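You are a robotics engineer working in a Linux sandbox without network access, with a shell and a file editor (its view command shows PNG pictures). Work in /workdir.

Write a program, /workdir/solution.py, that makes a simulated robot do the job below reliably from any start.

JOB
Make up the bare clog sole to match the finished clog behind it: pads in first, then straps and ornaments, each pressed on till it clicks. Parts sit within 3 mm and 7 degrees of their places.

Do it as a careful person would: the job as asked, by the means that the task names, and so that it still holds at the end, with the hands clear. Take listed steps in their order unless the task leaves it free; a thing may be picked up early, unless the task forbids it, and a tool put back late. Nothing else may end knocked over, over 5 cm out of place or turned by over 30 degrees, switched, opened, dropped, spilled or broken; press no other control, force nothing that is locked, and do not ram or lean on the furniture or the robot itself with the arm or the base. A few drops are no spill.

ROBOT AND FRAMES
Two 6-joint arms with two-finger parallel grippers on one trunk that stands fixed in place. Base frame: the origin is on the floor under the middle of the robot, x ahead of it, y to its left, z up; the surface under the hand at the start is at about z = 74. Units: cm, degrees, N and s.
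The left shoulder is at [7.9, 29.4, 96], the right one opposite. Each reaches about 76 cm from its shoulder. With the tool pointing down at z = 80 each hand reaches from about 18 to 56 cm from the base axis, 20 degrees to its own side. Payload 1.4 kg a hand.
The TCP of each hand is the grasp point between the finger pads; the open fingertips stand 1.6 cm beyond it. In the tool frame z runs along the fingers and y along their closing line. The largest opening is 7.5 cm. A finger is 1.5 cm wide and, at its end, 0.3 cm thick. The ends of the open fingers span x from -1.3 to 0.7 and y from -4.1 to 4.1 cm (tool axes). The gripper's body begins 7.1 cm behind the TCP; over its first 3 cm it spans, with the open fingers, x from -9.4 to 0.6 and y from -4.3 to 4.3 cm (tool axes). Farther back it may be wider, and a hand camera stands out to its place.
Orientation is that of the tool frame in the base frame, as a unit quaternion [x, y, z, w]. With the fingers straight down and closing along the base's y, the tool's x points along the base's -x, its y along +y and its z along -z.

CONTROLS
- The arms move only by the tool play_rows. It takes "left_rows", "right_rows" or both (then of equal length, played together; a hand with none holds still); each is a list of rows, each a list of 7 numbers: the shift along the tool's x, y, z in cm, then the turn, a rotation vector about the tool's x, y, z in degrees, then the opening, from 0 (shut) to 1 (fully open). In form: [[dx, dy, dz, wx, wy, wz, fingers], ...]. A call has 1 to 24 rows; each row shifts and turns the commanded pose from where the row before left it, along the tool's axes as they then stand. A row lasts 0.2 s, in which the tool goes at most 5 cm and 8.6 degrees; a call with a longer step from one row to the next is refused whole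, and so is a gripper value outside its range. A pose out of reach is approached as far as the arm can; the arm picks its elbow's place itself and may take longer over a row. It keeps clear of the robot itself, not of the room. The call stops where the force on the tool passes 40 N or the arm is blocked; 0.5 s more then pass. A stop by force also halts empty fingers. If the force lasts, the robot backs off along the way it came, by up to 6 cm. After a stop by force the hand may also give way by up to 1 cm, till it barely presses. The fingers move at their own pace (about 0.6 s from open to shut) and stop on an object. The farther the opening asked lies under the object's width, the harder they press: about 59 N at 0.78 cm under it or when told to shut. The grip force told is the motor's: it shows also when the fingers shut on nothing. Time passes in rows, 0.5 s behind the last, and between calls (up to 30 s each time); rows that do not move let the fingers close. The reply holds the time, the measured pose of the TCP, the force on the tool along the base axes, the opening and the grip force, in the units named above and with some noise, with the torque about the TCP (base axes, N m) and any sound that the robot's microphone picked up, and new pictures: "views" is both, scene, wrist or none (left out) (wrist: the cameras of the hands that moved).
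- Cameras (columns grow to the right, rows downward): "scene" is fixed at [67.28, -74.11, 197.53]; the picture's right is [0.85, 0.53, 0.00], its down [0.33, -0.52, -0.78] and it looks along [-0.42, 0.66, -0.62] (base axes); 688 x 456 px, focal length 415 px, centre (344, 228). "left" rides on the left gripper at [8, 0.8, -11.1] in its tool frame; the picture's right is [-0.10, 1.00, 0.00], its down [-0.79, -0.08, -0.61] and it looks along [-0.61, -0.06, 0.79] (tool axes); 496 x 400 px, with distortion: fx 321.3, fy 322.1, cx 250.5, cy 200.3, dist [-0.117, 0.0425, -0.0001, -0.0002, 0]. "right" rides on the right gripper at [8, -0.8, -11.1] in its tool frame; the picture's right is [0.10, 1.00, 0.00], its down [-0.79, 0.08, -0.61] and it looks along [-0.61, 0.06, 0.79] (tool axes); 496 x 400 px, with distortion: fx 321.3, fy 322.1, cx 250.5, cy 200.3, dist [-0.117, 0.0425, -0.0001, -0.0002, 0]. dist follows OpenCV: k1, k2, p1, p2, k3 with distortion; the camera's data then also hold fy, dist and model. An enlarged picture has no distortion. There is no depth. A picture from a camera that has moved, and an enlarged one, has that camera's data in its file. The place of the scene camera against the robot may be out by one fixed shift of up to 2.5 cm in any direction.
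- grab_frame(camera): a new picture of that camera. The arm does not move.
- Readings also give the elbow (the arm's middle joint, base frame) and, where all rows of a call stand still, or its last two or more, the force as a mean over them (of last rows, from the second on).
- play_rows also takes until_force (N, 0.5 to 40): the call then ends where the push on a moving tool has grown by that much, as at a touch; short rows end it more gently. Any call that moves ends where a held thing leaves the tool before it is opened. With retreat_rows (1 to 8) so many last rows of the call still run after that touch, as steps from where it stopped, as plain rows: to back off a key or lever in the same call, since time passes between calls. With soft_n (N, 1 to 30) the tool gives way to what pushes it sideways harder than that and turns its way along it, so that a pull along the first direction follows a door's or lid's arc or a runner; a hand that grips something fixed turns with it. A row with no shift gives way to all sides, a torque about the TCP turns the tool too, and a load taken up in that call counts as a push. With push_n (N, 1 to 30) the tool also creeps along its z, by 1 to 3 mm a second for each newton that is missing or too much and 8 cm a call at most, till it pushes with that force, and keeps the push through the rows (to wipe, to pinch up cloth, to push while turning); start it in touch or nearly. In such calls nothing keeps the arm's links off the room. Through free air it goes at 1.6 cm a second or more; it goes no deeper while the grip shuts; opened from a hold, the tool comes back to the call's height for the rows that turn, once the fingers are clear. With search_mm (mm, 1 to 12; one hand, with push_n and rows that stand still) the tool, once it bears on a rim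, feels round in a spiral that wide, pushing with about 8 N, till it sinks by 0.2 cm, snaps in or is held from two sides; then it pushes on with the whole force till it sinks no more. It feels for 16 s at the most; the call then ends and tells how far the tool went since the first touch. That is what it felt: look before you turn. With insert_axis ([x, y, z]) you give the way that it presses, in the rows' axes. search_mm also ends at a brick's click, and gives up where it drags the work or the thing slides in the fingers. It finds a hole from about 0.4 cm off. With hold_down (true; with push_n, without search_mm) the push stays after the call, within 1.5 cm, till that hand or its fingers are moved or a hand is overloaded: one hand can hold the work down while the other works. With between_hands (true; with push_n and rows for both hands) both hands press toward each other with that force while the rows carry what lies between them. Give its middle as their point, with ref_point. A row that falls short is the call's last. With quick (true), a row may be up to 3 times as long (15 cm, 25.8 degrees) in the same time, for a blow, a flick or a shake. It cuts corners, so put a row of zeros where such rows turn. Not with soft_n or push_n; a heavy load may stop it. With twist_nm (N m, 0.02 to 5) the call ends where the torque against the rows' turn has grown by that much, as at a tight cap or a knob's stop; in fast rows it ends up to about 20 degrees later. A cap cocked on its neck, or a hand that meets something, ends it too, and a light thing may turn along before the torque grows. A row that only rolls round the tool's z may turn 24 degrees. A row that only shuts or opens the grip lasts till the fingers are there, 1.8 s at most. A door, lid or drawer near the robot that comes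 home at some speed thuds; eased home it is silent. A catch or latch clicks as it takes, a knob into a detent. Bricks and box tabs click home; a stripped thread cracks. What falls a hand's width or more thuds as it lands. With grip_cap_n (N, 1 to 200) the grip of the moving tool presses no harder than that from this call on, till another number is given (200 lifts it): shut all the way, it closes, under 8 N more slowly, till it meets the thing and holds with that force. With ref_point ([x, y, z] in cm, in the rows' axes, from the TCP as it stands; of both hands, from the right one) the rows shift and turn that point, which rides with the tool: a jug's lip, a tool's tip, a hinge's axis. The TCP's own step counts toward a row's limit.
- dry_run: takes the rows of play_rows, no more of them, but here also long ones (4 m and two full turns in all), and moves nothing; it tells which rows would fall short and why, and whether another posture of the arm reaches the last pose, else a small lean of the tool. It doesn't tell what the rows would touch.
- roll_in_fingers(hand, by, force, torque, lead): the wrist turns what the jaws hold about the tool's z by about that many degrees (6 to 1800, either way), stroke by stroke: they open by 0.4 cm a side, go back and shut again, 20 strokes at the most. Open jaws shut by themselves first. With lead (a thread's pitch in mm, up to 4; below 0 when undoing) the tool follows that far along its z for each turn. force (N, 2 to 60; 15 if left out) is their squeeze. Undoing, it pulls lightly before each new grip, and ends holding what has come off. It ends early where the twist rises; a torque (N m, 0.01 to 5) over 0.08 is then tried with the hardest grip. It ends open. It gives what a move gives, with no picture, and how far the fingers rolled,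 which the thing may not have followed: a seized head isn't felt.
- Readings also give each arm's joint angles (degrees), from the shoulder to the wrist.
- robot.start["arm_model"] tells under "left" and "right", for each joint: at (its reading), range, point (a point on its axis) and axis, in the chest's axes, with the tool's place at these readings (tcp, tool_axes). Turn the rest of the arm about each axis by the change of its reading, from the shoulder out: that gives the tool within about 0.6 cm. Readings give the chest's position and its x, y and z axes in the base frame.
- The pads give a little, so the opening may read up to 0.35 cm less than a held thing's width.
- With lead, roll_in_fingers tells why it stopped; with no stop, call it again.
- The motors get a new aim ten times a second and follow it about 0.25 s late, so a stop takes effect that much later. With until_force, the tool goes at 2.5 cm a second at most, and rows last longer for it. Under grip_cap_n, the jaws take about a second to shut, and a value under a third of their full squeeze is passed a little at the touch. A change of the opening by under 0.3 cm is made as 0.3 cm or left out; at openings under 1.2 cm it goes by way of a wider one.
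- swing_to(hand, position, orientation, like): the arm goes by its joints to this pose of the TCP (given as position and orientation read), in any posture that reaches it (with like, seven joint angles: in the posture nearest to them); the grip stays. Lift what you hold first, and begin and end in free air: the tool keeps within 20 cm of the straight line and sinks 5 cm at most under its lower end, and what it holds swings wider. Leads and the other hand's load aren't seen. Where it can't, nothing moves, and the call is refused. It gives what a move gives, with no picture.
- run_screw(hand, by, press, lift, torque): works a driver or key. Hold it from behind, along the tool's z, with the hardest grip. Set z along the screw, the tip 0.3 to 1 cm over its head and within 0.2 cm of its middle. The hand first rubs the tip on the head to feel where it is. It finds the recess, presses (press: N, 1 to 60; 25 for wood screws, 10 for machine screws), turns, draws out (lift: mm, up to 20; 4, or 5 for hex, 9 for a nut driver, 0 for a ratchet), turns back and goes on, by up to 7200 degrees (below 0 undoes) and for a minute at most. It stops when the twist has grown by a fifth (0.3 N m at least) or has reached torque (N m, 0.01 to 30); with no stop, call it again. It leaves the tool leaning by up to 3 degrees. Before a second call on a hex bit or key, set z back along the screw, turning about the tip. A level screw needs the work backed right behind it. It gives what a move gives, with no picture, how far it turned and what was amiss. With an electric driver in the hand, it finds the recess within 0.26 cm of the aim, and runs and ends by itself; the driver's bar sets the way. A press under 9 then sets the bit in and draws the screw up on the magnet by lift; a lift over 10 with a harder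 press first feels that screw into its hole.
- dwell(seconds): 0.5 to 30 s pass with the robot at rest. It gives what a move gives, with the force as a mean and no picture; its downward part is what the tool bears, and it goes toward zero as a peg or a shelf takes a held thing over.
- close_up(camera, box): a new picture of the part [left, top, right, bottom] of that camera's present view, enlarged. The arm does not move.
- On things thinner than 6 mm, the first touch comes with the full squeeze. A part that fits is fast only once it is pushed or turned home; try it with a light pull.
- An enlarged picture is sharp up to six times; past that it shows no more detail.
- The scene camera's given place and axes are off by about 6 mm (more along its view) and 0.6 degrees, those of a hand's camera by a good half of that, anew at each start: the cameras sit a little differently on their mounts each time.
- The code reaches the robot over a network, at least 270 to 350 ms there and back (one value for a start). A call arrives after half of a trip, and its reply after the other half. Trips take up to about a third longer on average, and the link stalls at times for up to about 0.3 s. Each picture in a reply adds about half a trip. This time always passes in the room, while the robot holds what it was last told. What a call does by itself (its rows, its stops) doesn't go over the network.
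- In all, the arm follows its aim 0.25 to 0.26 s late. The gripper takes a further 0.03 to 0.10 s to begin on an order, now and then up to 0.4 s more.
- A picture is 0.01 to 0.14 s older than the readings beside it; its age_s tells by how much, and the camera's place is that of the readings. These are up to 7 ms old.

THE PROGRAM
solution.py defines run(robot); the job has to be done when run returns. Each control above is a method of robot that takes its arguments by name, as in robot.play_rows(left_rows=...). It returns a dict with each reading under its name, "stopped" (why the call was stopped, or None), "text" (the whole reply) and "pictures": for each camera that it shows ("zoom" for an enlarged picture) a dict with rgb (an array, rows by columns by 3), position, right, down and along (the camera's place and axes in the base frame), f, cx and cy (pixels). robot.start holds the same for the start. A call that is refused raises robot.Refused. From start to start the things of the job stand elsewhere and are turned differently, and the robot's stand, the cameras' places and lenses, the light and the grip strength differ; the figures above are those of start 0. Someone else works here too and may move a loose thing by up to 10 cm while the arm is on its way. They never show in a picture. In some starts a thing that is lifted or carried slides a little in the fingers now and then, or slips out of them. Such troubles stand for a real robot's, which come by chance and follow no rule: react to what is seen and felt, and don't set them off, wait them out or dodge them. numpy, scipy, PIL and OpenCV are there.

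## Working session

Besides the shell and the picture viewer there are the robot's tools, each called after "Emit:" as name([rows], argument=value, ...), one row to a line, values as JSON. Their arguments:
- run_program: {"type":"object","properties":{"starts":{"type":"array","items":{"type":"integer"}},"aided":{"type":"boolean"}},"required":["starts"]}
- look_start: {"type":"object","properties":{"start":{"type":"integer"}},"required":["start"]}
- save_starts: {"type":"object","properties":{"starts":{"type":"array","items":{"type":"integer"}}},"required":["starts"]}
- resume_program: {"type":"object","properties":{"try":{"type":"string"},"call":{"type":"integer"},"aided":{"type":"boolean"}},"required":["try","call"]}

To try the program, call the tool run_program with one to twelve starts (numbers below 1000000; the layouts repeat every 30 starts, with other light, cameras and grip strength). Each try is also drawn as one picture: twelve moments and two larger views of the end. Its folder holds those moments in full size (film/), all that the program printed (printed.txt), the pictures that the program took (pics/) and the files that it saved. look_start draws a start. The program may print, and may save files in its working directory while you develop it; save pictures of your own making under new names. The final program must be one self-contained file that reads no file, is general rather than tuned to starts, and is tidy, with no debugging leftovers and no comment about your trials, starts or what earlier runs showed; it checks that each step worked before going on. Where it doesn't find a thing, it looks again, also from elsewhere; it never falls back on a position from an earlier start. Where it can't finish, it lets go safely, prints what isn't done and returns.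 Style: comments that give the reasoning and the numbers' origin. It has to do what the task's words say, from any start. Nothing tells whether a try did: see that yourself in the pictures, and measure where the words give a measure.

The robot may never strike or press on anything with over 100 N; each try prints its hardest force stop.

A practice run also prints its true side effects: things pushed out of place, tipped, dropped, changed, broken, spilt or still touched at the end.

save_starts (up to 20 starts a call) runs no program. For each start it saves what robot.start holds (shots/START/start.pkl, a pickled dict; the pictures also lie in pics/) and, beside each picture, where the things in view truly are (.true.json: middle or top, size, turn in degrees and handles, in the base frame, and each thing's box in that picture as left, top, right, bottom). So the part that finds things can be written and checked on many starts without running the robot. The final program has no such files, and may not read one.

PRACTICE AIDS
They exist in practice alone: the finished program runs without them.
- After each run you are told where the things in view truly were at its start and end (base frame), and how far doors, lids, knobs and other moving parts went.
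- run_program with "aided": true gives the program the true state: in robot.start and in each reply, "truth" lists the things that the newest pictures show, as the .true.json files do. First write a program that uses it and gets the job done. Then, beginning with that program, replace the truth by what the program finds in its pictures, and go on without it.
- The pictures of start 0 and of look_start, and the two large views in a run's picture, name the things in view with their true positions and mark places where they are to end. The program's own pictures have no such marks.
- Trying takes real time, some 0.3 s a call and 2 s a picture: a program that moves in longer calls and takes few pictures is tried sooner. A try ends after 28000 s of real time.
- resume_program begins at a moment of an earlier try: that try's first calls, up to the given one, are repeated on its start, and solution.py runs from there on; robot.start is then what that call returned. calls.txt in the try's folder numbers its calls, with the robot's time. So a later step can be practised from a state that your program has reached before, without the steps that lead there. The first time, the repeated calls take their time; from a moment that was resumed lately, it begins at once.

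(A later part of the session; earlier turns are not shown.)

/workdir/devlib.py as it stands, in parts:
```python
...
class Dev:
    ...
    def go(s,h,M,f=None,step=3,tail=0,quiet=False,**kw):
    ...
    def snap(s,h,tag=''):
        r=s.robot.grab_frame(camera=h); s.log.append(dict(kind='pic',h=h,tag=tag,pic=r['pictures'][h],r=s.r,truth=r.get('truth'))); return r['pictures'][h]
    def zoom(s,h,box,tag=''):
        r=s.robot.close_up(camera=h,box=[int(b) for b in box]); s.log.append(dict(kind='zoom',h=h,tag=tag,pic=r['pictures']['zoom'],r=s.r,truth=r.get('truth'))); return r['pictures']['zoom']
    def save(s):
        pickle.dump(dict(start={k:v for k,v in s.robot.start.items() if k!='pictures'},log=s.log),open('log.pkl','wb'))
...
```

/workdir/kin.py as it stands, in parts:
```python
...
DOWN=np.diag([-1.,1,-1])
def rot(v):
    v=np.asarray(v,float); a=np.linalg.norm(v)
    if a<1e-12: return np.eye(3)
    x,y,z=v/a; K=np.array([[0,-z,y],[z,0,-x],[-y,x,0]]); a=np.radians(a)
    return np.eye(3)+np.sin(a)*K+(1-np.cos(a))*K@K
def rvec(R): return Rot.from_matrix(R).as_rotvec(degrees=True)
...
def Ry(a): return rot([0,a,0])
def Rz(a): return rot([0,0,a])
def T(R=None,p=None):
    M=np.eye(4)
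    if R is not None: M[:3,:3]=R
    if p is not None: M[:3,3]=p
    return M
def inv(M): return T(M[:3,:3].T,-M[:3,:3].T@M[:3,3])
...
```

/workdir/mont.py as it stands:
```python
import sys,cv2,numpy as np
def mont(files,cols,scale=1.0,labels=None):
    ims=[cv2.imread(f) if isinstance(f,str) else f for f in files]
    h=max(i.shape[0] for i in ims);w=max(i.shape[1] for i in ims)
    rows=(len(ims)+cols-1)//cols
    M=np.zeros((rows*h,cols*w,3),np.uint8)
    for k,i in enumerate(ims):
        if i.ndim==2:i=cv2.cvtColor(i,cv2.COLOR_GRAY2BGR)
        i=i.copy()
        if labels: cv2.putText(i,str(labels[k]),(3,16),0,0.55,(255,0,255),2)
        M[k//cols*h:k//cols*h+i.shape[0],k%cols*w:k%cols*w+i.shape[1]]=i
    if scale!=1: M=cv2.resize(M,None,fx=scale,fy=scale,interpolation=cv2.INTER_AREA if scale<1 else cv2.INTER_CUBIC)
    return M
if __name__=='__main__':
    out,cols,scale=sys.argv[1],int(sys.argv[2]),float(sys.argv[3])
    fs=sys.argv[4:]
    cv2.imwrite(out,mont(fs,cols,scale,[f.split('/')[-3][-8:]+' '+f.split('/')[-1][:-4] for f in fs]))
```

```bash
cd /workdir; head -48 runs/005_start5/printed.txt | cut -c1-140
```

```text
go l [40. 15. 84.] err [-0.19 -0.01  0.45] [-0.3 -0.3 -0.1] dq [ 0.04 -1.13  0.72 -0.03 -0.2  -0.07] F [1.6, -1.8, 0.4]  
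go l [40. 15. 84.] err [-0.19 -0.01  0.43] [-0.3 -0.2 -0.1] dq [ 0.02 -1.02  0.6   0.08 -0.24 -0.09] F [-0.4, 0.1, 1.9]  
go l [40. 15. 84.] err [-0.19  0.    0.43] [-0.3 -0.2 -0.1] dq [ 0.01 -1.02  0.61  0.07 -0.24 -0.1 ] F [0.1, -0.2, 0.2]  
go l [40.15 15.   84.  ] err [-0.35  0.    0.31] [-0.2  0.  -0.1] dq [ 0.1  -1.    0.91  0.01 -0.21 -0.01] F [-2.4, 1.4, 0.8]  
go l [40.3 15.  84. ] err [-0.27 -0.1   0.24] [-0.2 -0.1 -0.1] dq [ 0.21 -0.82  0.76 -0.13 -0.17  0.09] F [-4.6, 1.2, 0.0]  
go l [40.45 15.   84.  ] err [-0.2  -0.15  0.18] [-0.3 -0.3 -0.1] dq [ 0.23 -0.83  0.89 -0.51 -0.2   0.11] F [-0.7, 0.6, 0.5]  
go l [40.6 15.  84. ] err [-0.18 -0.22  0.19] [-0.3 -0.3 -0.1] dq [ 0.3  -0.75  0.73 -0.43 -0.2   0.19] F [-2.9, 0.3, -0.3]  
go l [40.75 15.   84.  ] err [-0.1  -0.26  0.22] [-0.5 -0.5 -0.1] dq [ 0.29 -0.72  0.6  -0.47 -0.26  0.17] F [-4.0, 0.5, -0.6]  
go l [40.9 15.  84. ] err [-0.08 -0.27  0.22] [-0.5 -0.5 -0.1] dq [ 0.29 -0.68  0.53 -0.44 -0.26  0.18] F [-4.5, 2.0, 0.1]  
go l [41.05 15.   84.  ] err [-0.06 -0.24  0.24] [-0.5 -0.5 -0.1] dq [ 0.24 -0.68  0.48 -0.4  -0.26  0.13] F [-3.2, -0.3, -0.5]  
go l [41.2 15.  84. ] err [-0.17 -0.24  0.26] [-0.3 -0.5 -0.1] dq [ 0.34 -0.88  0.78 -0.45 -0.16  0.22] F [-4.4, 1.9, -0.5]  
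go l [41.05 15.   84.  ] err [-0.01 -0.25  0.24] [-0.3 -0.5 -0.1] dq [ 0.27 -0.53  0.24 -0.26 -0.16  0.16] F [-1.4, -0.3, 0.4]  
go l [40.9 15.  84. ] err [ 0.14 -0.25  0.24] [-0.3 -0.5 -0.1] dq [ 0.2  -0.23 -0.27 -0.05 -0.16  0.08] F [1.0, -0.7, -0.4]  
go l [40.75 15.   84.  ] err [ 0.13 -0.22  0.16] [-0.3 -0.3 -0.1] dq [ 0.15 -0.11 -0.26 -0.07 -0.2   0.04] F [1.6, -0.6, 0.5]  
go l [40.6 15.  84. ] err [-0.04 -0.16 -0.02] [-0.1  0.2 -0.2] dq [ 0.17  0.24 -0.31  0.25 -0.19 -0.06] F [3.7, -1.2, -0.6]  
go l [40.45 15.   84.  ] err [-0.13 -0.05 -0.23] [ 0.1  0.6 -0.2] dq [ 0.11  0.53 -0.22  0.27 -0.1  -0.12] F [3.3, -0.3, -0.9]  
go l [40.3 15.  84. ] err [-0.1   0.08 -0.31] [ 0.1  0.8 -0.1] dq [-0.11  0.75 -0.36  0.39 -0.18 -0.23] F [5.5, -1.7, -0.8]  
go l [40.15 15.   84.  ] err [-0.19 -0.06 -0.41] [ 0.2  0.9 -0.3] dq [ 0.16  0.92 -0.36  0.38 -0.12 -0.18] F [6.4, -2.0, -0.2]  
go l [40. 15. 84.] err [-0.21  0.08 -0.36] [ 0.2  0.9 -0.2] dq [-0.02  0.72 -0.15  0.37 -0.12 -0.25] F [3.6, -1.3, 0.2]  
go l [39.85 15.   84.  ] err [-0.15  0.1  -0.4 ] [ 0.2  1.  -0.3] dq [-0.08  0.97 -0.44  0.52 -0.16 -0.43] F [2.9, -1.0, 0.4]  
go l [39.7 15.  84. ] err [-0.15  0.1  -0.46] [ 0.2  1.  -0.3] dq [-0.08  1.02 -0.37  0.4  -0.16 -0.43] F [1.7, 0.9, 0.4]  
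go l [39.7  15.15 84.  ] err [-0.15  0.   -0.45] [0.2 0.9 0. ] dq [ 0.03  0.97 -0.33  0.3  -0.12  0.03] F [3.3, -1.7, -1.0]  
go l [39.7 15.3 84. ] err [-0.18 -0.01 -0.43] [0.2 0.9 0.2] dq [ 0.03  0.88 -0.24  0.29 -0.12  0.26] F [5.3, -3.0, -1.2]  
go l [39.7  15.45 84.  ] err [-0.25 -0.12 -0.46] [0.2 0.9 0.2] dq [ 0.21  0.86 -0.12  0.2  -0.12  0.44] F [2.9, -1.1, 0.5]  
go l [39.7 15.6 84. ] err [-0.33 -0.2  -0.51] [0.2 0.9 0.2] dq [ 0.36  0.81  0.09  0.04 -0.12  0.59] F [4.1, -1.4, 0.1]  
go l [39.7  15.75 84.  ] err [-0.28 -0.21 -0.51] [0.2 0.9 0.2] dq [ 0.35  0.91 -0.08  0.11 -0.11  0.58] F [2.0, -2.2, -0.9]  
go l [39.7 15.9 84. ] err [-0.22 -0.16 -0.48] [0.2 0.9 0.3] dq [ 0.24  0.95 -0.22  0.21 -0.11  0.58] F [1.6, -1.0, -0.4]  
go l [39.7  16.05 84.  ] err [-0.16 -0.16 -0.44] [0.1 0.8 0.3] dq [ 0.18  0.9  -0.25  0.15 -0.17  0.53] F [3.4, -1.8, -0.6]  
go l [39.7 16.2 84. ] err [-0.2  -0.21 -0.41] [0.2 0.8 0.3] dq [ 0.31  0.86 -0.27  0.24 -0.06  0.66] F [5.1, -3.0, -1.0]  
go l [39.7  16.05 84.  ] err [-0.19 -0.08 -0.4 ] [0.2 0.8 0.3] dq [ 0.14  0.78 -0.16  0.21 -0.06  0.48] F [2.5, -0.9, 0.1]  
go l [39.7 15.9 84. ] err [-0.22  0.02 -0.4 ] [0.2 0.8 0.3] dq [ 0.02  0.65  0.05  0.12 -0.07  0.36] F [2.6, -0.7, -0.5]  
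go l [39.7  15.75 84.  ] err [-0.26  0.07 -0.41] [0.2 0.8 0.1] dq [-0.    0.56  0.23  0.04 -0.07  0.11] F [0.5, 0.0, -0.7]  
go l [39.7 15.6 84. ] err [-0.28  0.17 -0.4 ] [0.1 0.8 0.1] dq [-0.17  0.41  0.46 -0.08 -0.17 -0.06] F [1.4, -0.5, -0.4]  
go l [39.7  15.45 84.  ] err [-0.28  0.31 -0.4 ] [0.1 0.8 0.2] dq [-0.36  0.3   0.64 -0.15 -0.18 -0.14] F [0.7, 0.2, 0.3]  
go l [39.7 15.3 84. ] err [-0.32  0.36 -0.37] [0.2 0.8 0.1] dq [-0.35  0.2   0.74 -0.1  -0.07 -0.24] F [-0.5, 1.2, -1.1]  
go l [39.7  15.15 84.  ] err [-0.21  0.3  -0.27] [0.1 0.6 0.1] dq [-0.34  0.13  0.56 -0.11 -0.1  -0.22] F [-1.7, 0.4, -1.7]  
go l [39.7 15.  84. ] err [-0.21  0.27 -0.24] [0.  0.3 0.1] dq [-0.31 -0.11  0.84 -0.41 -0.12 -0.19] F [-1.8, 0.4, -0.1]  
go l [39.7  14.85 84.  ] err [-0.22  0.33 -0.26] [0.  0.3 0.1] dq [-0.38 -0.16  0.97 -0.49 -0.13 -0.27] F [-2.6, 1.3, -0.7]  
go l [39.7 14.7 84. ] err [-0.18  0.23 -0.14] [-0.1  0.2  0. ] dq [-0.28 -0.24  0.79 -0.38 -0.19 -0.28] F [-1.2, 0.7, -0.5]  
go l [39.7  14.7  84.15] err [-0.09  0.22 -0.18] [-0.1  0.1  0.1] dq [-0.31 -0.14  0.69 -0.49 -0.15 -0.2 ] F [0.2, 0.6, -1.0]  
go l [39.7 14.7 84.3] err [-0.14  0.17 -0.31] [-0.1  0.2  0.1] dq [-0.24  0.01  0.79 -0.62 -0.19 -0.12] F [-1.1, 0.5, -0.7]  
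go l [39.7  14.7  84.45] err [-0.12  0.16 -0.4 ] [-0.1  0.2  0.1] dq [-0.23  0.12  0.81 -0.77 -0.19 -0.12] F [-2.4, 0.4, -1.4]  
go l [39.7 14.7 84.6] err [-0.14  0.17 -0.42] [-0.1  0.3  0.1] dq [-0.25  0.19  0.77 -0.68 -0.23 -0.14] F [2.4, -0.5, -1.4]  
go l [39.7  14.7  84.75] err [-0.21  0.18 -0.57] [0.  0.5 0.1] dq [-0.21  0.3   0.97 -0.85 -0.17 -0.09] F [-2.8, 2.2, -1.7]  
go l [39.7 14.7 84.9] err [-0.24  0.2  -0.64] [0.1 0.6 0.1] dq [-0.19  0.42  0.98 -0.82 -0.11 -0.08] F [-1.1, 0.5, -1.4]  
go l [39.7  14.7  85.05] err [-0.28  0.22 -0.71] [0.1 0.7 0.1] dq [-0.21  0.47  1.07 -0.86 -0.15 -0.1 ] F [-0.9, 0.6, -1.2]  
go l [39.7 14.7 85.2] err [-0.28  0.28 -0.72] [0.2 0.9 0.2] dq [-0.29  0.66  0.83 -0.56 -0.13 -0.07] F [-3.4, 1.8, -0.8]  
go l [39.7  14.7  85.05] err [-0.24  0.18 -0.51] [0.1 0.7 0.1] dq [-0.18  0.42  0.67 -0.41 -0.15 -0.07] F [1.1, 0.1, -0.8]  
```

```bash
cd /workdir; cat > exp.py <<'E'
def proj(pic,P):
    d=np.asarray(P,float)-pic['position']; x=d@pic['right']/(d@pic['along']); y=d@pic['down']/(d@pic['along'])
    r2=x*x+y*y; k=1+pic['dist'][0]*r2+pic['dist'][1]*r2*r2
    return np.array([pic['cx']+pic['f']*x*k,pic['cy']+pic['f']*y*k])
def box(c,w):
    h=w*400/496; x=np.clip(c[0]-w/2,0,496-w); y=np.clip(c[1]-h/2,0,400-h); return [x,y,x+w,y+h]
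def run(robot):
    d=Dev(robot); h='left'
    s=d.truth['bare clog sole']; c=np.array(s['centre']); u=Rz(s['yaw'])[:,0]
    d.go(h,T(DOWN,[c[0]-2,c[1],92])); p=d.snap(h,'sole')
    d.go(h,T(Ry(12)@DOWN,[c[0]-4,c[1],91])); p=d.snap(h,'sole'); d.zoom(h,box(proj(p,c),330),'sole')
    for k in(5,-7):
      for yaw in (0,-70,80):
        d.go(h,T(Rz(yaw)@DOWN,[*(c+u*k+Rz(yaw)[:,0]*-2)[:2],84])); p=d.snap(h,'sole'); d.zoom(h,box(proj(p,c+u*k+[0,0,1.7]),240),'sole')
    d.go(h,T(DOWN,[30,20,90]))
    for n in('yellow','red','blue'):
        c=np.array(d.truth[n+' clog strap']['centre'])
        for yaw in(0,-75):
            d.go(h,T(Rz(yaw)@DOWN,[*(c+Rz(yaw)[:,0]*-4)[:2],84.5])); p=d.snap(h,n); z=d.zoom(h,box(proj(p,c),170),n)
    d.save()
E
cat kin.py devlib.py exp.py > solution.py
```

```text
(no output)
```

Emit:
run_program(starts=[5], aided=true)

```text
start 5: the program ran to its end; ended at 64 s after 44 calls; force stops 0; side effects: none; picture: runs/006_start5/film.png
truly, at the start (base frame, cm): bare clog sole middle [33.5, 7.1, 75.7], turned -100.0 degrees; round clog pad middle [39.4, -16.9, 74.4], turned -47.0 degrees; long clog pad middle [30.1, -15.8, 74.4], turned -89.0 degrees; yellow clog strap middle [38.6, 27.3, 75.0], turned 106.0 degrees; red clog strap middle [41.5, 33.9, 76.8], turned -86.0 degrees; blue clog strap middle [22.3, 26.5, 77.4], turned -80.0 degrees; finished clog middle [57.8, 5.5, 82.8], turned -90.0 degrees; knob rose middle [34.3, -47.0, 74.4], turned -90.0 degrees; pattern riser middle [57.8, 5.5, 76.0], turned -90.0 degrees; snib slide middle [52.0, -48.7, 75.0], turned -90.0 degrees; latch bolt middle [40.4, -54.3, 74.9], turned -90.0 degrees; dead bolt middle [46.3, -55.8, 75.2], turned -90.0 degrees; thumb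 nut middle [57.8, -50.0, 74.6], turned -90.0 degrees
truly, at the end (base frame, cm): bare clog sole middle [33.5, 7.1, 75.7], turned -100.0 degrees; round clog pad middle [39.4, -16.9, 74.4], turned -47.0 degrees; long clog pad middle [30.1, -15.8, 74.4], turned -89.0 degrees; yellow clog strap middle [38.6, 27.3, 75.0], turned 106.0 degrees; brass ornament middle [21.3, 4.7, 74.4], turned -118.0 degrees; red clog strap middle [41.5, 33.9, 76.8], turned -86.0 degrees; blue clog strap middle [22.3, 26.5, 77.4], turned -80.0 degrees; red tape gun middle [35.7, 49.2, 76.9], turned 5.0 degrees; knob rose middle [34.3, -47.0, 74.4], turned -90.0 degrees; snib slide middle [52.0, -48.7, 75.0], turned -90.0 degrees; latch bolt middle [40.4, -54.3, 74.9], turned -90.0 degrees; finished clog middle [57.8, 5.5, 82.8], turned -90.0 degrees; dead bolt middle [46.3, -55.8, 75.2], turned -90.0 degrees; thumb nut middle [57.8, -50.0, 74.6], turned -90.0 degrees; pattern riser middle [57.8, 5.5, 76.0], turned -90.0 degrees; latch follower middle [34.3, -59.2, 75.1], turned -90.0 degrees
truly, parts that move: small brown carton back top flap turns from 90 (shut) to 0 (open) degrees: 0 at the start, 0 to 0 on the way, 0 at the end; small brown carton back wall turns from 90 (shut) to 0 (open) degrees: 178 at the start, 178 to 178 on the way, 178 at the end; small brown carton back bottom flap turns from 90 (shut) to 0 (open) degrees: 0 at the start, 0 to 0 on the way, 0 at the end
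go l [31.5  7.1 92. ] err [ 0.06 -0.03  0.59] [-0.5 -0.5 -0.1] dq [-0.05 -0.65 -0.5   0.51 -0.09 -0.16] F [1.4, -0.9, 1.3]  
go l [29.5  7.1 91. ] err [-0.12  0.01  0.18] [-0.  -1.1 -0.1] dq [ 0.37 -1.17  0.98 -0.75  0.59  0.35] F [-1.9, 1.0, -1.1]  
go l [30.63  2.18 84.  ] err [ 0.17 -0.18  0.64] [-0.8 -0.2 -0.1] dq [-0.15 -0.66 -0.54  0.47 -0.42 -0.26] F [0.7, 0.1, 2.2]  
go l [31.95  4.06 84.  ] err [ 0.16  0.12 -0.11] [0.1 0.2 0.8] dq [-0.38  0.38 -0.33  0.17 -0.05  0.39] F [0.9, -0.5, -0.3]  
go l [32.28  0.21 84.  ] err [ 0.16  0.43 -0.42] [ 0.4  0.6 -5. ] dq [-0.97  1.28 -0.99  0.42 -0.1  -0.7 ] F [1.4, -0.2, -0.3]  UNREACH 1.6
go l [32.72 13.99 84.  ] err [ 1.05  0.11 -0.24] [ 0.5  0.6 -4.7] dq [-0.31  2.86 -3.59  1.44  0.18 -5.01] F [3.6, -2.2, -0.7]  
go l [34.03 15.87 84.  ] err [ 1.39  0.21 -0.32] [ 0.4  0.6 -4.4] dq [-1.01  2.56 -2.91  1.03  0.08 -5.41] F [4.2, -1.9, -2.1]  
go l [34.37 12.02 84.  ] err [ 1.17  0.22 -0.37] [ 0.1  0.7 -5.2] dq [-1.39  3.59 -4.15  1.28 -0.12 -6.6 ] F [3.2, -0.4, -1.0]  
go l [30. 20. 90.] err [ 1.71  0.3  -0.47] [ 0.1  0.6 -4.6] dq [-0.95  4.23 -3.91  0.26 -0.05 -5.54] F [1.9, -1.5, -2.1]  
go l [34.6 27.3 84.5] err [ 2.02 -0.02  0.09] [ 0.2  0.3 -4.5] dq [ 0.43  4.13 -6.14  2.36  0.21 -4.05] F [-3.0, -0.9, 0.2]  
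go l [37.56 31.16 84.5 ] err [ 2.68 -0.34 -0.32] [ 0.1  0.8 -4.4] dq [ 0.37  5.53 -7.13  2.37  0.1  -4.08] F [5.0, 0.3, -0.6]  
go l [37.5 33.9 84.5] err [ 2.84 -0.29  0.22] [ 0.2 -0.5 -5.5] dq [ 1.57  4.78 -8.02  2.76  0.17 -3.94] F [-5.9, 0.0, 0.1]  
go l [40.46 37.76 84.5 ] err [ 3.11 -0.69 -0.4 ] [-0.2  0.7 -4.7] dq [ 1.51  6.23 -8.64  3.14 -0.09 -3.19] F [2.2, -0.8, -0.9]  
go l [18.3 26.5 84.5] err [ 4.37  2.18 -0.06] [ -0.3   0.1 -11.6] dq [ -6.1   10.12  -7.93  -2.08  -0.34 -17.69] F [0.6, -0.1, 0.8]  
go l [21.26 30.36 84.5 ] err [ 5.28  1.37 -0.11] [  0.1   0.1 -11.2] dq [ -5.99  10.5   -8.02  -2.39   0.07 -17.18] F [1.4, -0.3, -0.2]
```

```bash
cd /workdir; python3 mont.py v/a.png 4 1 $(ls runs/006_start5/pics/*zoom*.png)
```

```text
(no output)
```

View /workdir/v/a.png

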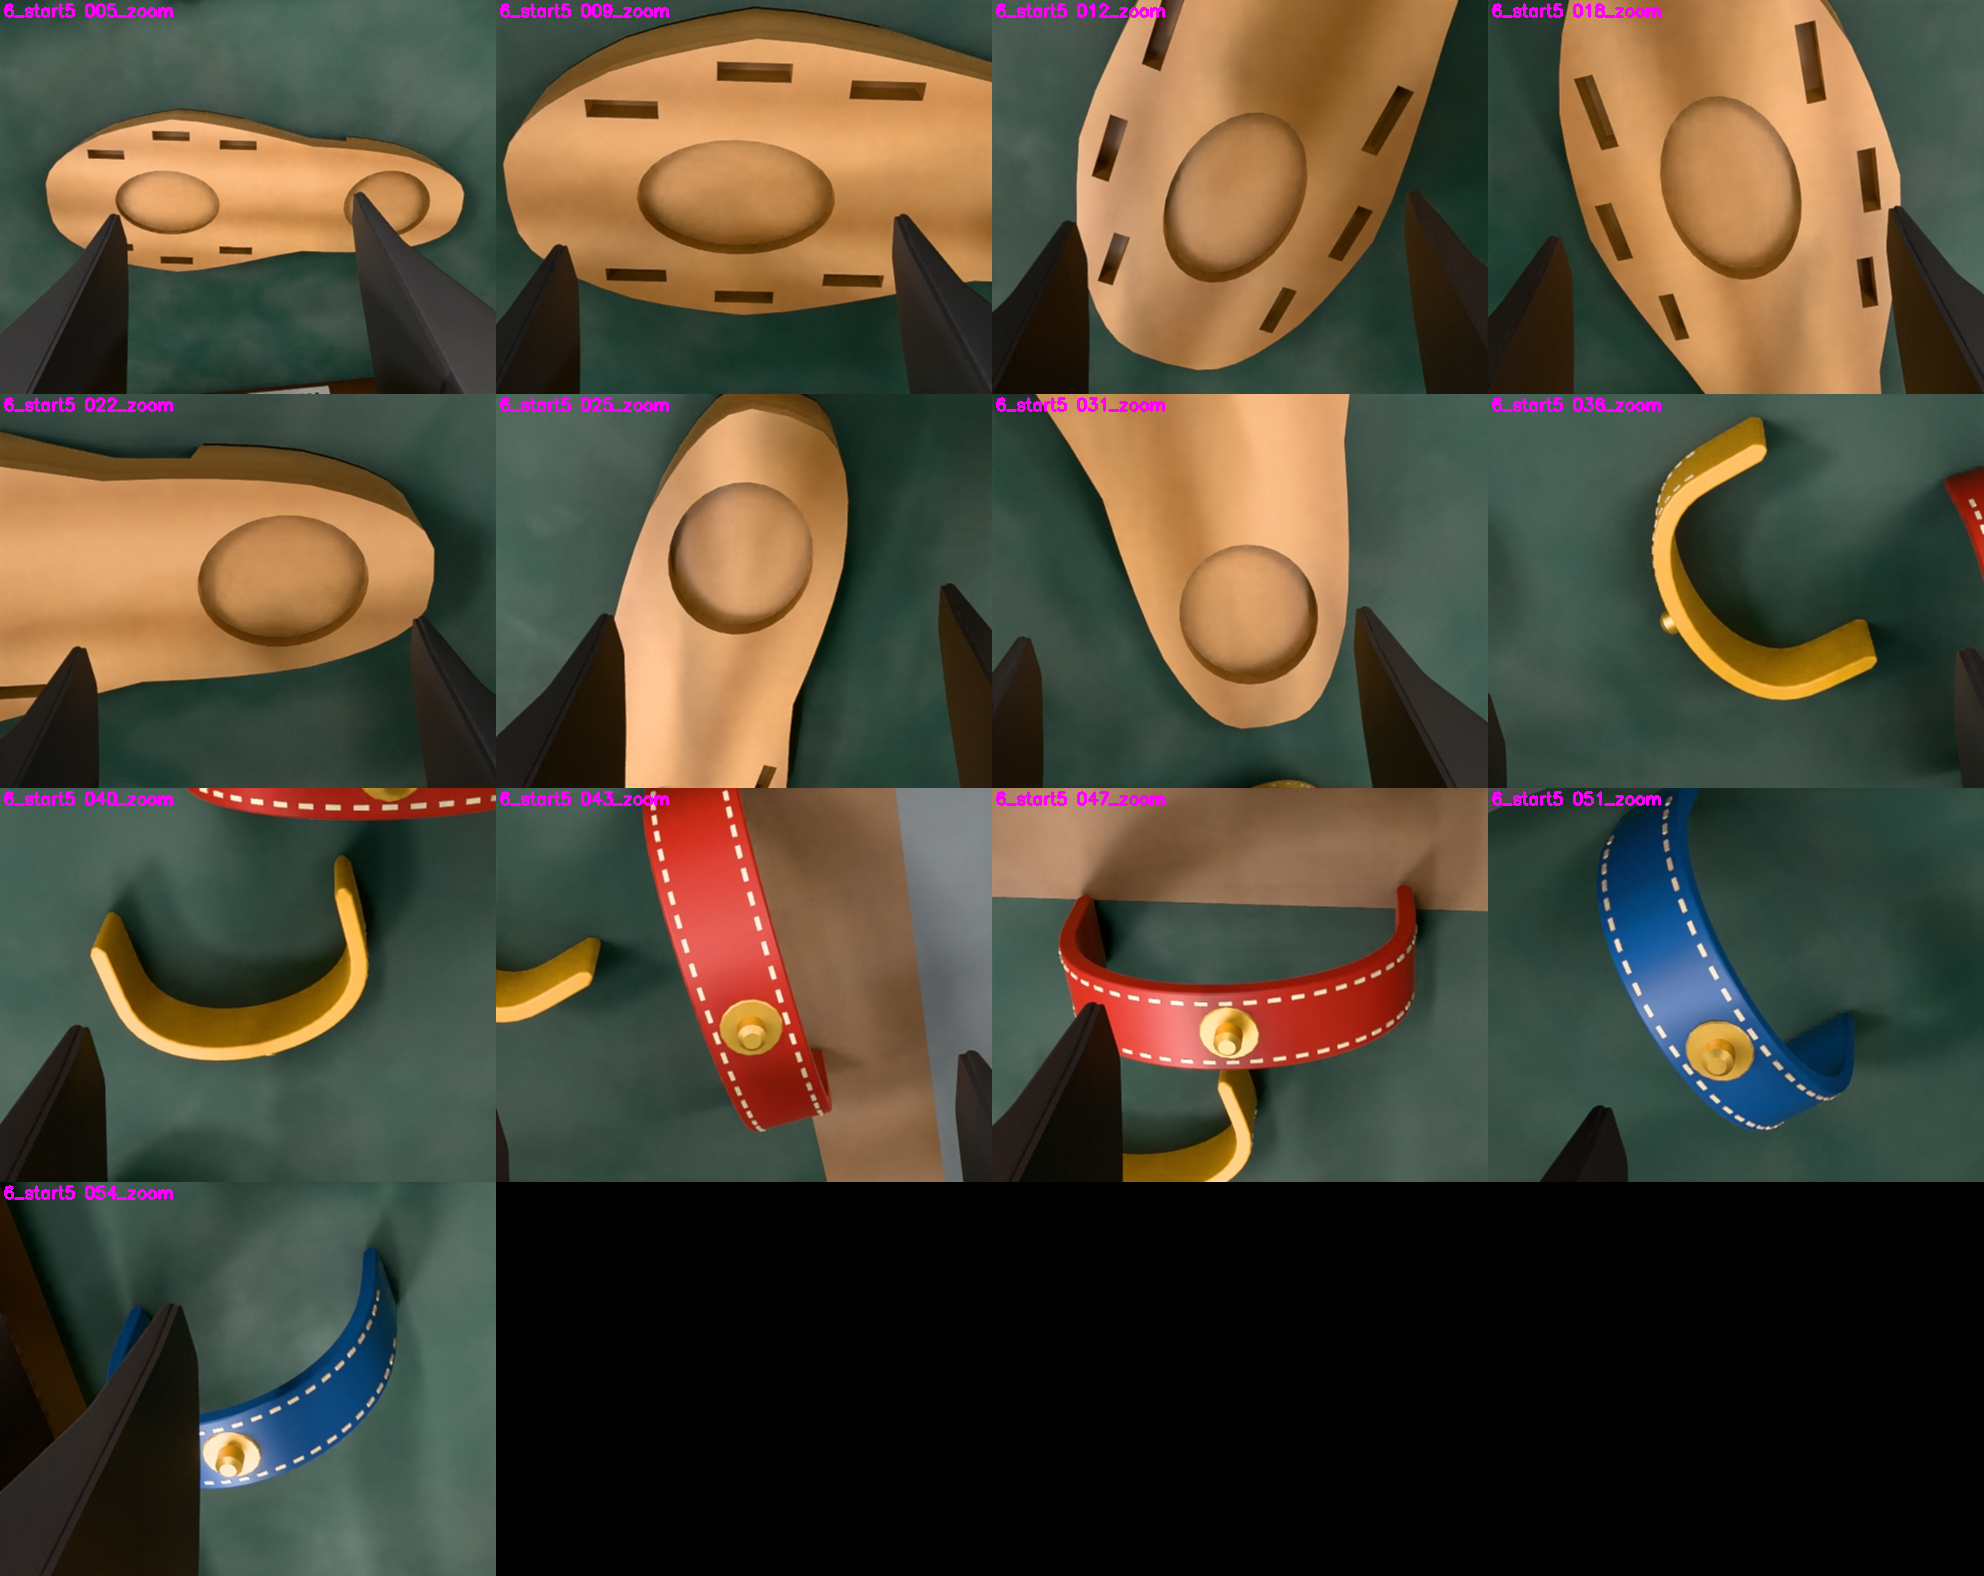

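```bash
cd /workdir; cat > u.py <<'E'
import pickle,cv2,numpy as np
from kin import *
from mont import mont
np.set_printoptions(suppress=True,linewidth=200,precision=3)
def load(run): return pickle.load(open(f'runs/{run}/log.pkl','rb'))
def camT(p):
    U,_,V=np.linalg.svd(np.array([p['right'],p['down'],p['along']]).T); return T(U@V,p['position'])
def projc(p,X):
    x=X[...,0]/X[...,2];y=X[...,1]/X[...,2]
    if 'dist' in p:
        r2=x*x+y*y;k=1+p['dist'][0]*r2+p['dist'][1]*r2*r2
        x,y=x*k,y*k
    return np.stack([p['cx']+p['f']*x,p['cy']+p.get('fy',p['f'])*y],-1)
def app(M,X): return np.asarray(X,float)@M[:3,:3].T+M[:3,3]
def rect(p,Mco,xr,yr,res,z=0):
    xs=np.arange(xr[0],xr[1],res);ys=np.arange(yr[1],yr[0],-res)
    X,Y=np.meshgrid(xs,ys);P=np.stack([X,Y,np.full_like(X,z)],-1)
    uv=projc(p,app(Mco,P)).astype(np.float32)
    return cv2.remap(p['rgb'],uv[...,0],uv[...,1],cv2.INTER_LINEAR)
def bgr(i): return np.ascontiguousarray(i[...,::-1])
E
cat > t1.py <<'E'
from u import *
L=load('006_start5')
S=T(Rz(-100),[33.5,7.1,77.4])
ims=[]
for e in L['log']:
    if e['kind']=='pic' and e['tag']=='sole' and len(ims)<3:
        p=e['pic']; im=bgr(rect(p,inv(camT(p))@S,(-15,15),(-7,7),0.025))
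        for x in range(-14,15,2): cv2.line(im,(int((x+15)*40),0),(int((x+15)*40),20),(255,255,255)); cv2.putText(im,str(x),(int((x+15)*40),35),0,.5,(255,255,255))
        for y in range(-6,7,2): cv2.line(im,(0,int((7-y)*40)),(20,int((7-y)*40)),(255,255,255))
        ims.append(im)
cv2.imwrite('v/a.png',mont(ims[::2],1))
E
python3 t1.py
```

```text
(no output)
```

View /workdir/v/a.png

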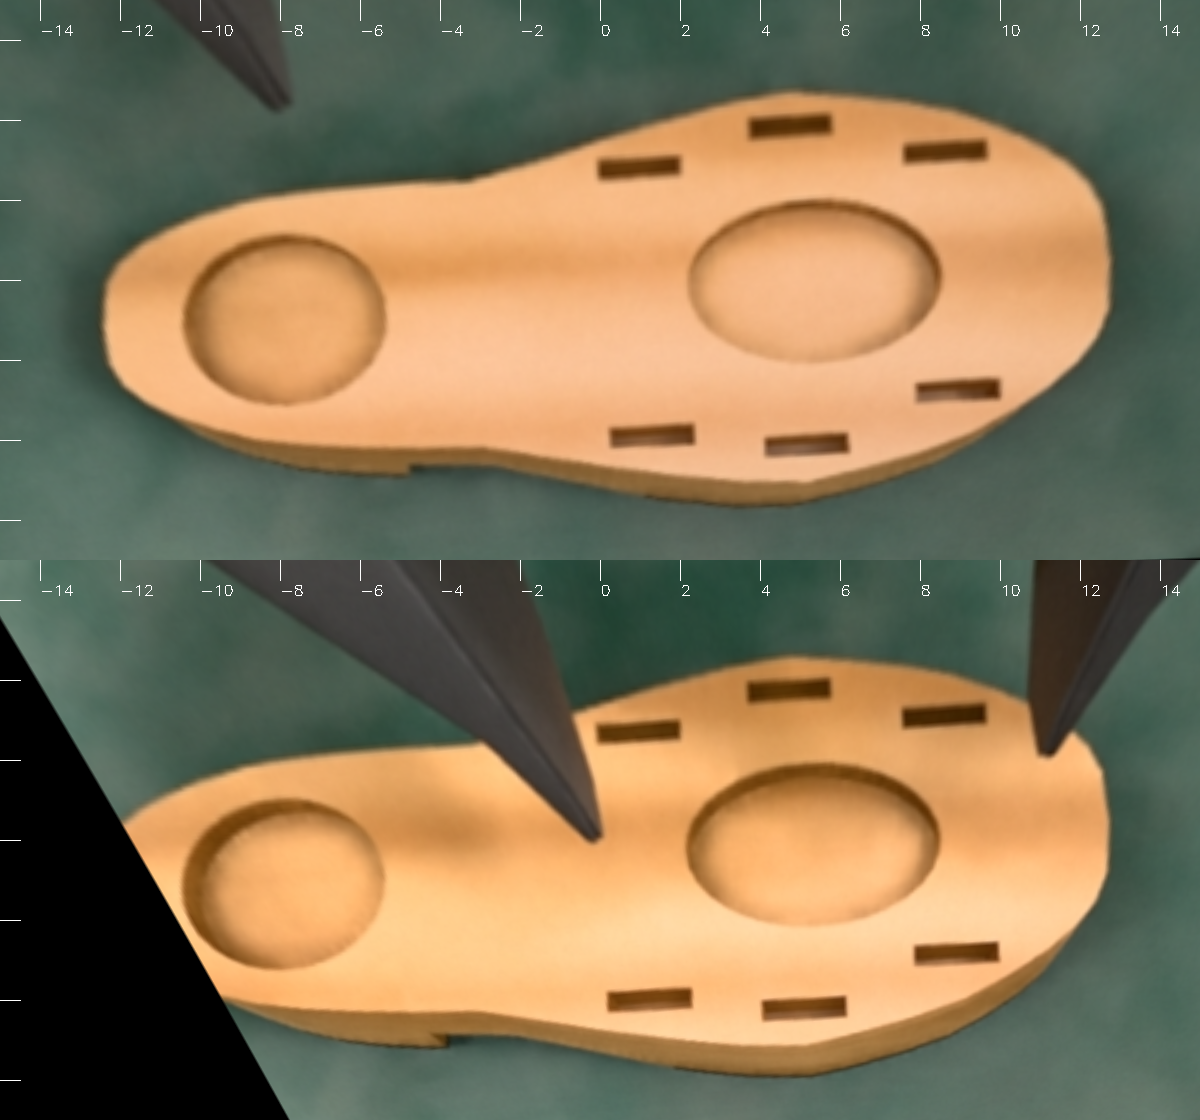

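```bash
cd /workdir; cat >> u.py <<'E'
def sample(img,uv):
    uv=uv.astype(np.float32); sh=uv.shape[:-1]
    m=uv.reshape(-1,sh[-1],2)
    out=cv2.remap(img,m[...,0],m[...,1],cv2.INTER_LINEAR,borderMode=cv2.BORDER_REPLICATE)
    return out.reshape(sh+img.shape[2:])
def edge_search(g,uv,n,R,step=0.5):
    # rising edge along n ; returns offset, strength
    s=np.arange(-R-1,R+1.01,step); t=np.stack([-n[:,1],n[:,0]],1)
    prof=sum(sample(g,uv[:,None]+n[:,None]*s[None,:,None]+t[:,None]*k) for k in(-1,0,1))/3
    d=prof[:,4:]-prof[:,:-4]; s=s[2:-2]
    dd=d*np.exp(-0.5*(s/(R*1.2))**2)
    k=np.clip(dd.argmax(1),1,len(s)-2); i=np.arange(len(uv))
    a,b,c=d[i,k-1],d[i,k],d[i,k+1]
    den=a-2*b+c; off=np.where(den<-1e-9,0.5*(a-c)/np.minimum(den,-1e-9),0)
    ok=(b>=a)&(b>=c)
    return s[k]+np.clip(off,-1,1)*step,np.where(ok,b,0)
E
cat > t2.py <<'E'
from u import *
from scipy.optimize import least_squares
L=load('006_start5')
S=T(Rz(-100),[33.5,7.1,77.4])@T(Rz(2.7),[0.05,-0.35,0])
par0=np.array([1.1,4.95,8.75,3.35,4.0,3.0,1.04,.26,-7.9,2.55,2.15,5.35,3.15,2.05,0,0])
def model(p):
    P=[];N=[]
    p=p.copy();p[4]=4.0
    for i in range(3):
        for sg in(-1,1):
            c=np.array([p[i],sg*p[3+i]])
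            for sy in(-1,1):
                for t in np.linspace(-.8,.8,7): P.append(c+[t,sy*p[7]]);N.append([0,sy])
            for sx in(-1,1):
                for t in(-.08,.08): P.append(c+[sx*p[6],t]);N.append([sx,0])
    for k,yo in((8,p[14]),(11,p[15])):
        for a in np.arange(40)*np.pi/20:
            P.append([p[k]+p[k+1]*np.cos(a),yo+p[k+2]*np.sin(a)]);n=np.array([np.cos(a)/p[k+1],np.sin(a)/p[k+2]]);N.append(n/np.linalg.norm(n))
    P=np.c_[np.array(P),np.zeros(len(P))];N=np.c_[np.array(N),np.zeros(len(P))]
    return P,N
V=[e for e in L['log'] if e.get('tag')=='sole']
Ms=[inv(camT(e['pic']))@S for e in V]
def meas(e,M,par,R):
    p=e['pic'];P,N=model(par)
    g=cv2.GaussianBlur(np.log(p['rgb'].astype(np.float32).mean(2)+10),(0,0),.7)
    uv=projc(p,app(M,P)); t=projc(p,app(M,P+.01*np.cross(N,[0,0,1])))-uv; n=np.stack([t[:,1],-t[:,0]],1);n/=np.linalg.norm(n,axis=1)[:,None]
    n*=np.sign(((projc(p,app(M,P+.01*N))-uv)*n).sum(1))[:,None]
    o,s=edge_search(g,uv,n,R)
    out=sample(p['rgb'],(uv+n*(o[:,None]+3))[None])[0].astype(float)
    H,W=g.shape
    ok=(s>.05)&(uv[:,0]>4)&(uv[:,0]<W-4)&(uv[:,1]>4)&(uv[:,1]<H-4)&(out[:,0]>out[:,2]*1.2)&(out[:,0]>120)
    return ok,uv+n*o[:,None],n
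def dT(x): return T(rot(x[:3]),x[3:])
par=par0.copy()
for R in(14,10,6,4,3,2):
    for i,e in enumerate(V):
        ok,m,n=meas(e,Ms[i],par,R); P,_=model(par)
        r=least_squares(lambda x:np.r_[((projc(e['pic'],app(Ms[i]@dT(x),P[ok]))-m[ok])*n[ok]).sum(1),x*.05*R],np.zeros(6),loss='cauchy',f_scale=R/4)
        Ms[i]=Ms[i]@dT(r.x)
for it in range(3):
    ME=[meas(e,M,par,2.5) for e,M in zip(V,Ms)]
    def res(x):
        P,_=model(x[:16]);o=[]
        for i,(ok,m,n) in enumerate(ME):
            if V[i]['kind']=='pic': w=.3
            else: w=1
            o.append(w*((projc(V[i]['pic'],app(Ms[i]@dT(x[16+6*i:22+6*i]),P[ok]))-m[ok])*n[ok]).sum(1))
        return np.r_[np.concatenate(o),100*(x[1]-4.95)]
    r=least_squares(res,np.r_[par,np.zeros(6*len(V))],loss='cauchy',f_scale=.4)
    par=r.x[:16]; Ms=[M@dT(r.x[16+6*i:22+6*i]) for i,M in enumerate(Ms)]
    print(par,np.median(np.abs(r.fun)))
for e,M,(ok,m,n) in zip(V,Ms,ME):
    P,_=model(par); rr=((projc(e['pic'],app(M,P[ok]))-m[ok])*n[ok]).sum(1)
    W=camT(e['pic'])@M
    print(e['kind'],ok.sum(),np.round(np.median(abs(rr)),2),W[:3,3],rvec(W[:3,:3]@Rz(100)),np.array(e['r']['left_joint angles']))
pickle.dump((V,Ms,par),open('ba.pkl','wb'))
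acc=[rect(e['pic'],M,(-14,14),(-6,6),0.02) for e,M in zip(V,Ms)]
cv2.imwrite('v/a.png',mont([bgr(acc[0]),bgr(acc[2])],1))
E
python3 t2.py
```

```text
[ 1.125  4.95   8.766  3.3    3.928  2.989  1.049  0.251 -8.038  2.589  2.189  5.365  3.15   2.054  0.059  0.026] 0.11538636410703522
[ 1.137  4.95   8.746  3.273  3.928  2.982  1.046  0.251 -8.05   2.587  2.189  5.348  3.153  2.048  0.075  0.03 ] 0.11523754168763789
[ 1.136  4.95   8.747  3.256  3.928  2.985  1.045  0.252 -8.035  2.586  2.184  5.344  3.153  2.04   0.03   0.045] 0.10933095033103793
pic 150 0.29 [33.096  7.179 77.293] [-1.929  1.098  3.357] [37.4 23.3  0.  88.6 67.4 89.9 37.3]
pic 138 0.26 [33.024  7.601 77.363] [-1.198  1.76   3.605] [36.6 29.1  0.  86.2 73.4 83.5 36. ]
zoom 128 0.24 [33.022  7.59  77.328] [-0.541  1.088  3.775] [36.6 29.1  0.  86.2 73.4 83.5 36. ]
pic 150 0.27 [32.935  7.228 77.461] [-1.356  1.862  3.304] [43.6 33.8  0.  91.5 54.  89.5 43.5]
zoom 102 0.5 [32.956  7.254 77.394] [-2.312  1.814  3.035] [43.6 33.8  0.  91.5 54.  89.5 43.5]
pic 112 0.38 [32.645  7.415 77.819] [ 1.963 -2.196  5.826] [ 47.3  35.9   0.   89.9  54.4  90.  -21.9]
zoom 93 0.39 [32.782  7.345 77.466] [-0.333 -1.489  4.8  ] [ 47.3  35.9   0.   89.9  54.4  90.  -21.9]
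pic 149 0.37 [33.203  7.134 77.498] [-0.936  3.262  4.045] [ 42.3  29.6   0.  100.8  50.3  89.9 117.4]
zoom 108 0.55 [33.123  7.096 77.623] [-0.099  3.423  4.597] [ 42.3  29.6   0.  100.8  50.3  89.9 117.4]
pic 132 0.27 [33.703  7.041 77.285] [-1.216  0.198  3.775] [ 26.9  27.1   0.  104.5  49.1  90.2  22.2]
zoom 48 0.08 [33.797  7.025 77.188] [0.666 0.926 4.789] [ 26.9  27.1   0.  104.5  49.1  90.2  22.2]
pic 103 0.2 [33.484  6.951 77.227] [-0.517  0.659  3.967] [ 30.7  26.2   0.  106.1  48.4  90.  -43.7]
zoom 47 0.11 [33.475  6.976 77.332] [-0.594  1.702  3.79 ] [ 30.7  26.2   0.  106.1  48.4  90.  -43.7]
pic 50 0.08 [33.755  6.95  77.412] [-1.048  0.722  3.68 ] [ 23.7  22.4   0.  111.7  46.6  89.9  98.5]
zoom 37 0.08 [32.667  7.05  77.643] [-0.152  5.769 -4.214] [ 23.7  22.4   0.  111.7  46.6  89.9  98.5]
```

```bash
cd /workdir; python3 - <<'E'
import re
s=open('t2.py').read()
s=s.replace("3.15,2.05,0,0])","3.15,2.05,0,0,0,0,0,0,0,0])")
s=s.replace("c=np.array([p[i],sg*p[3+i]])","c=np.array([p[i]+sg*p[19+i],sg*p[3+i]+p[16+i]])")
s=s.replace("p[4]=4.0","p[4]=4.0;p[17]=0;p[20]=0")
s=s.replace("x[:16]","x[:22]").replace("16+6*i:22+6*i","22+6*i:28+6*i")
s=s.replace("for it in range(3):","for it in range(4):").replace("par,2.5)","par,6-it)")
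open('t2.py','w').write(s)
E
python3 t2.py
```

```text
[ 1.143  4.95   8.76   3.369  4.     2.987  1.045  0.254 -7.887  2.551  2.151  5.354  3.153  2.057 -0.211  0.088 -0.219 -0.     0.16  -0.002  0.    -0.002] 0.06410566532697556
[ 1.145  4.95   8.757  3.369  4.     2.987  1.044  0.254 -7.897  2.555  2.154  5.35   3.156  2.056 -0.213  0.087 -0.221 -0.     0.16  -0.001  0.     0.   ] 0.061743285799352066
[ 1.145  4.95   8.756  3.369  4.018  2.987  1.043  0.254 -7.896  2.555  2.155  5.349  3.155  2.056 -0.213  0.087 -0.221 -0.064  0.16  -0.001 -0.034  0.   ] 0.061127528026786546
[  1.146   4.95    8.757   3.369  44.547   2.987   1.044   0.255  -7.895   2.555   2.154   5.35    3.156   2.056  -0.212   0.087  -0.22  171.077   0.16   -0.002  17.802  -0.   ] 0.05837394572242301
pic 179 0.14 [33.116  7.184 77.454] [-0.457  1.081  2.682] [37.4 23.3  0.  88.6 67.4 89.9 37.3]
pic 163 0.15 [33.04   7.61  77.534] [0.137 1.869 2.923] [36.6 29.1  0.  86.2 73.4 83.5 36. ]
zoom 156 0.1 [33.039  7.624 77.531] [0.273 1.728 2.983] [36.6 29.1  0.  86.2 73.4 83.5 36. ]
pic 176 0.18 [32.994  7.22  77.49 ] [-0.378  1.386  2.674] [43.6 33.8  0.  91.5 54.  89.5 43.5]
zoom 140 0.1 [32.988  7.234 77.543] [-0.261  1.449  2.725] [43.6 33.8  0.  91.5 54.  89.5 43.5]
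pic 138 0.18 [32.985  7.468 77.564] [-0.132  1.036  2.666] [ 47.3  35.9   0.   89.9  54.4  90.  -21.9]
zoom 139 0.1 [32.981  7.441 77.563] [-0.189  1.155  2.667] [ 47.3  35.9   0.   89.9  54.4  90.  -21.9]
pic 180 0.15 [33.278  7.169 77.477] [-0.68   1.304  2.701] [ 42.3  29.6   0.  100.8  50.3  89.9 117.4]
zoom 143 0.09 [33.261  7.18  77.51 ] [-0.468  1.346  2.778] [ 42.3  29.6   0.  100.8  50.3  89.9 117.4]
pic 161 0.17 [33.709  7.162 77.499] [-0.388  1.189  2.993] [ 26.9  27.1   0.  104.5  49.1  90.2  22.2]
zoom 47 0.08 [33.693  7.175 77.551] [-0.342  1.061  2.97 ] [ 26.9  27.1   0.  104.5  49.1  90.2  22.2]
pic 109 0.16 [33.559  7.223 77.454] [-0.158  0.65   2.677] [ 30.7  26.2   0.  106.1  48.4  90.  -43.7]
zoom 48 0.09 [33.575  7.237 77.515] [-0.123  1.133  2.703] [ 30.7  26.2   0.  106.1  48.4  90.  -43.7]
pic 51 0.1 [33.861  6.983 77.532] [-0.729  1.152  2.714] [ 23.7  22.4   0.  111.7  46.6  89.9  98.5]
zoom 0 nan [  5.785 -34.748  98.775] [ -0.623 -74.877 -13.577] [ 23.7  22.4   0.  111.7  46.6  89.9  98.5]
numpy/_core/fromnumeric.py:3860: RuntimeWarning: Mean of empty slice.
  return _methods._mean(a, axis=axis, dtype=dtype,
numpy/_core/_methods.py:144: RuntimeWarning: invalid value encountered in scalar divide
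  ret = ret.dtype.type(ret / rcount)
```

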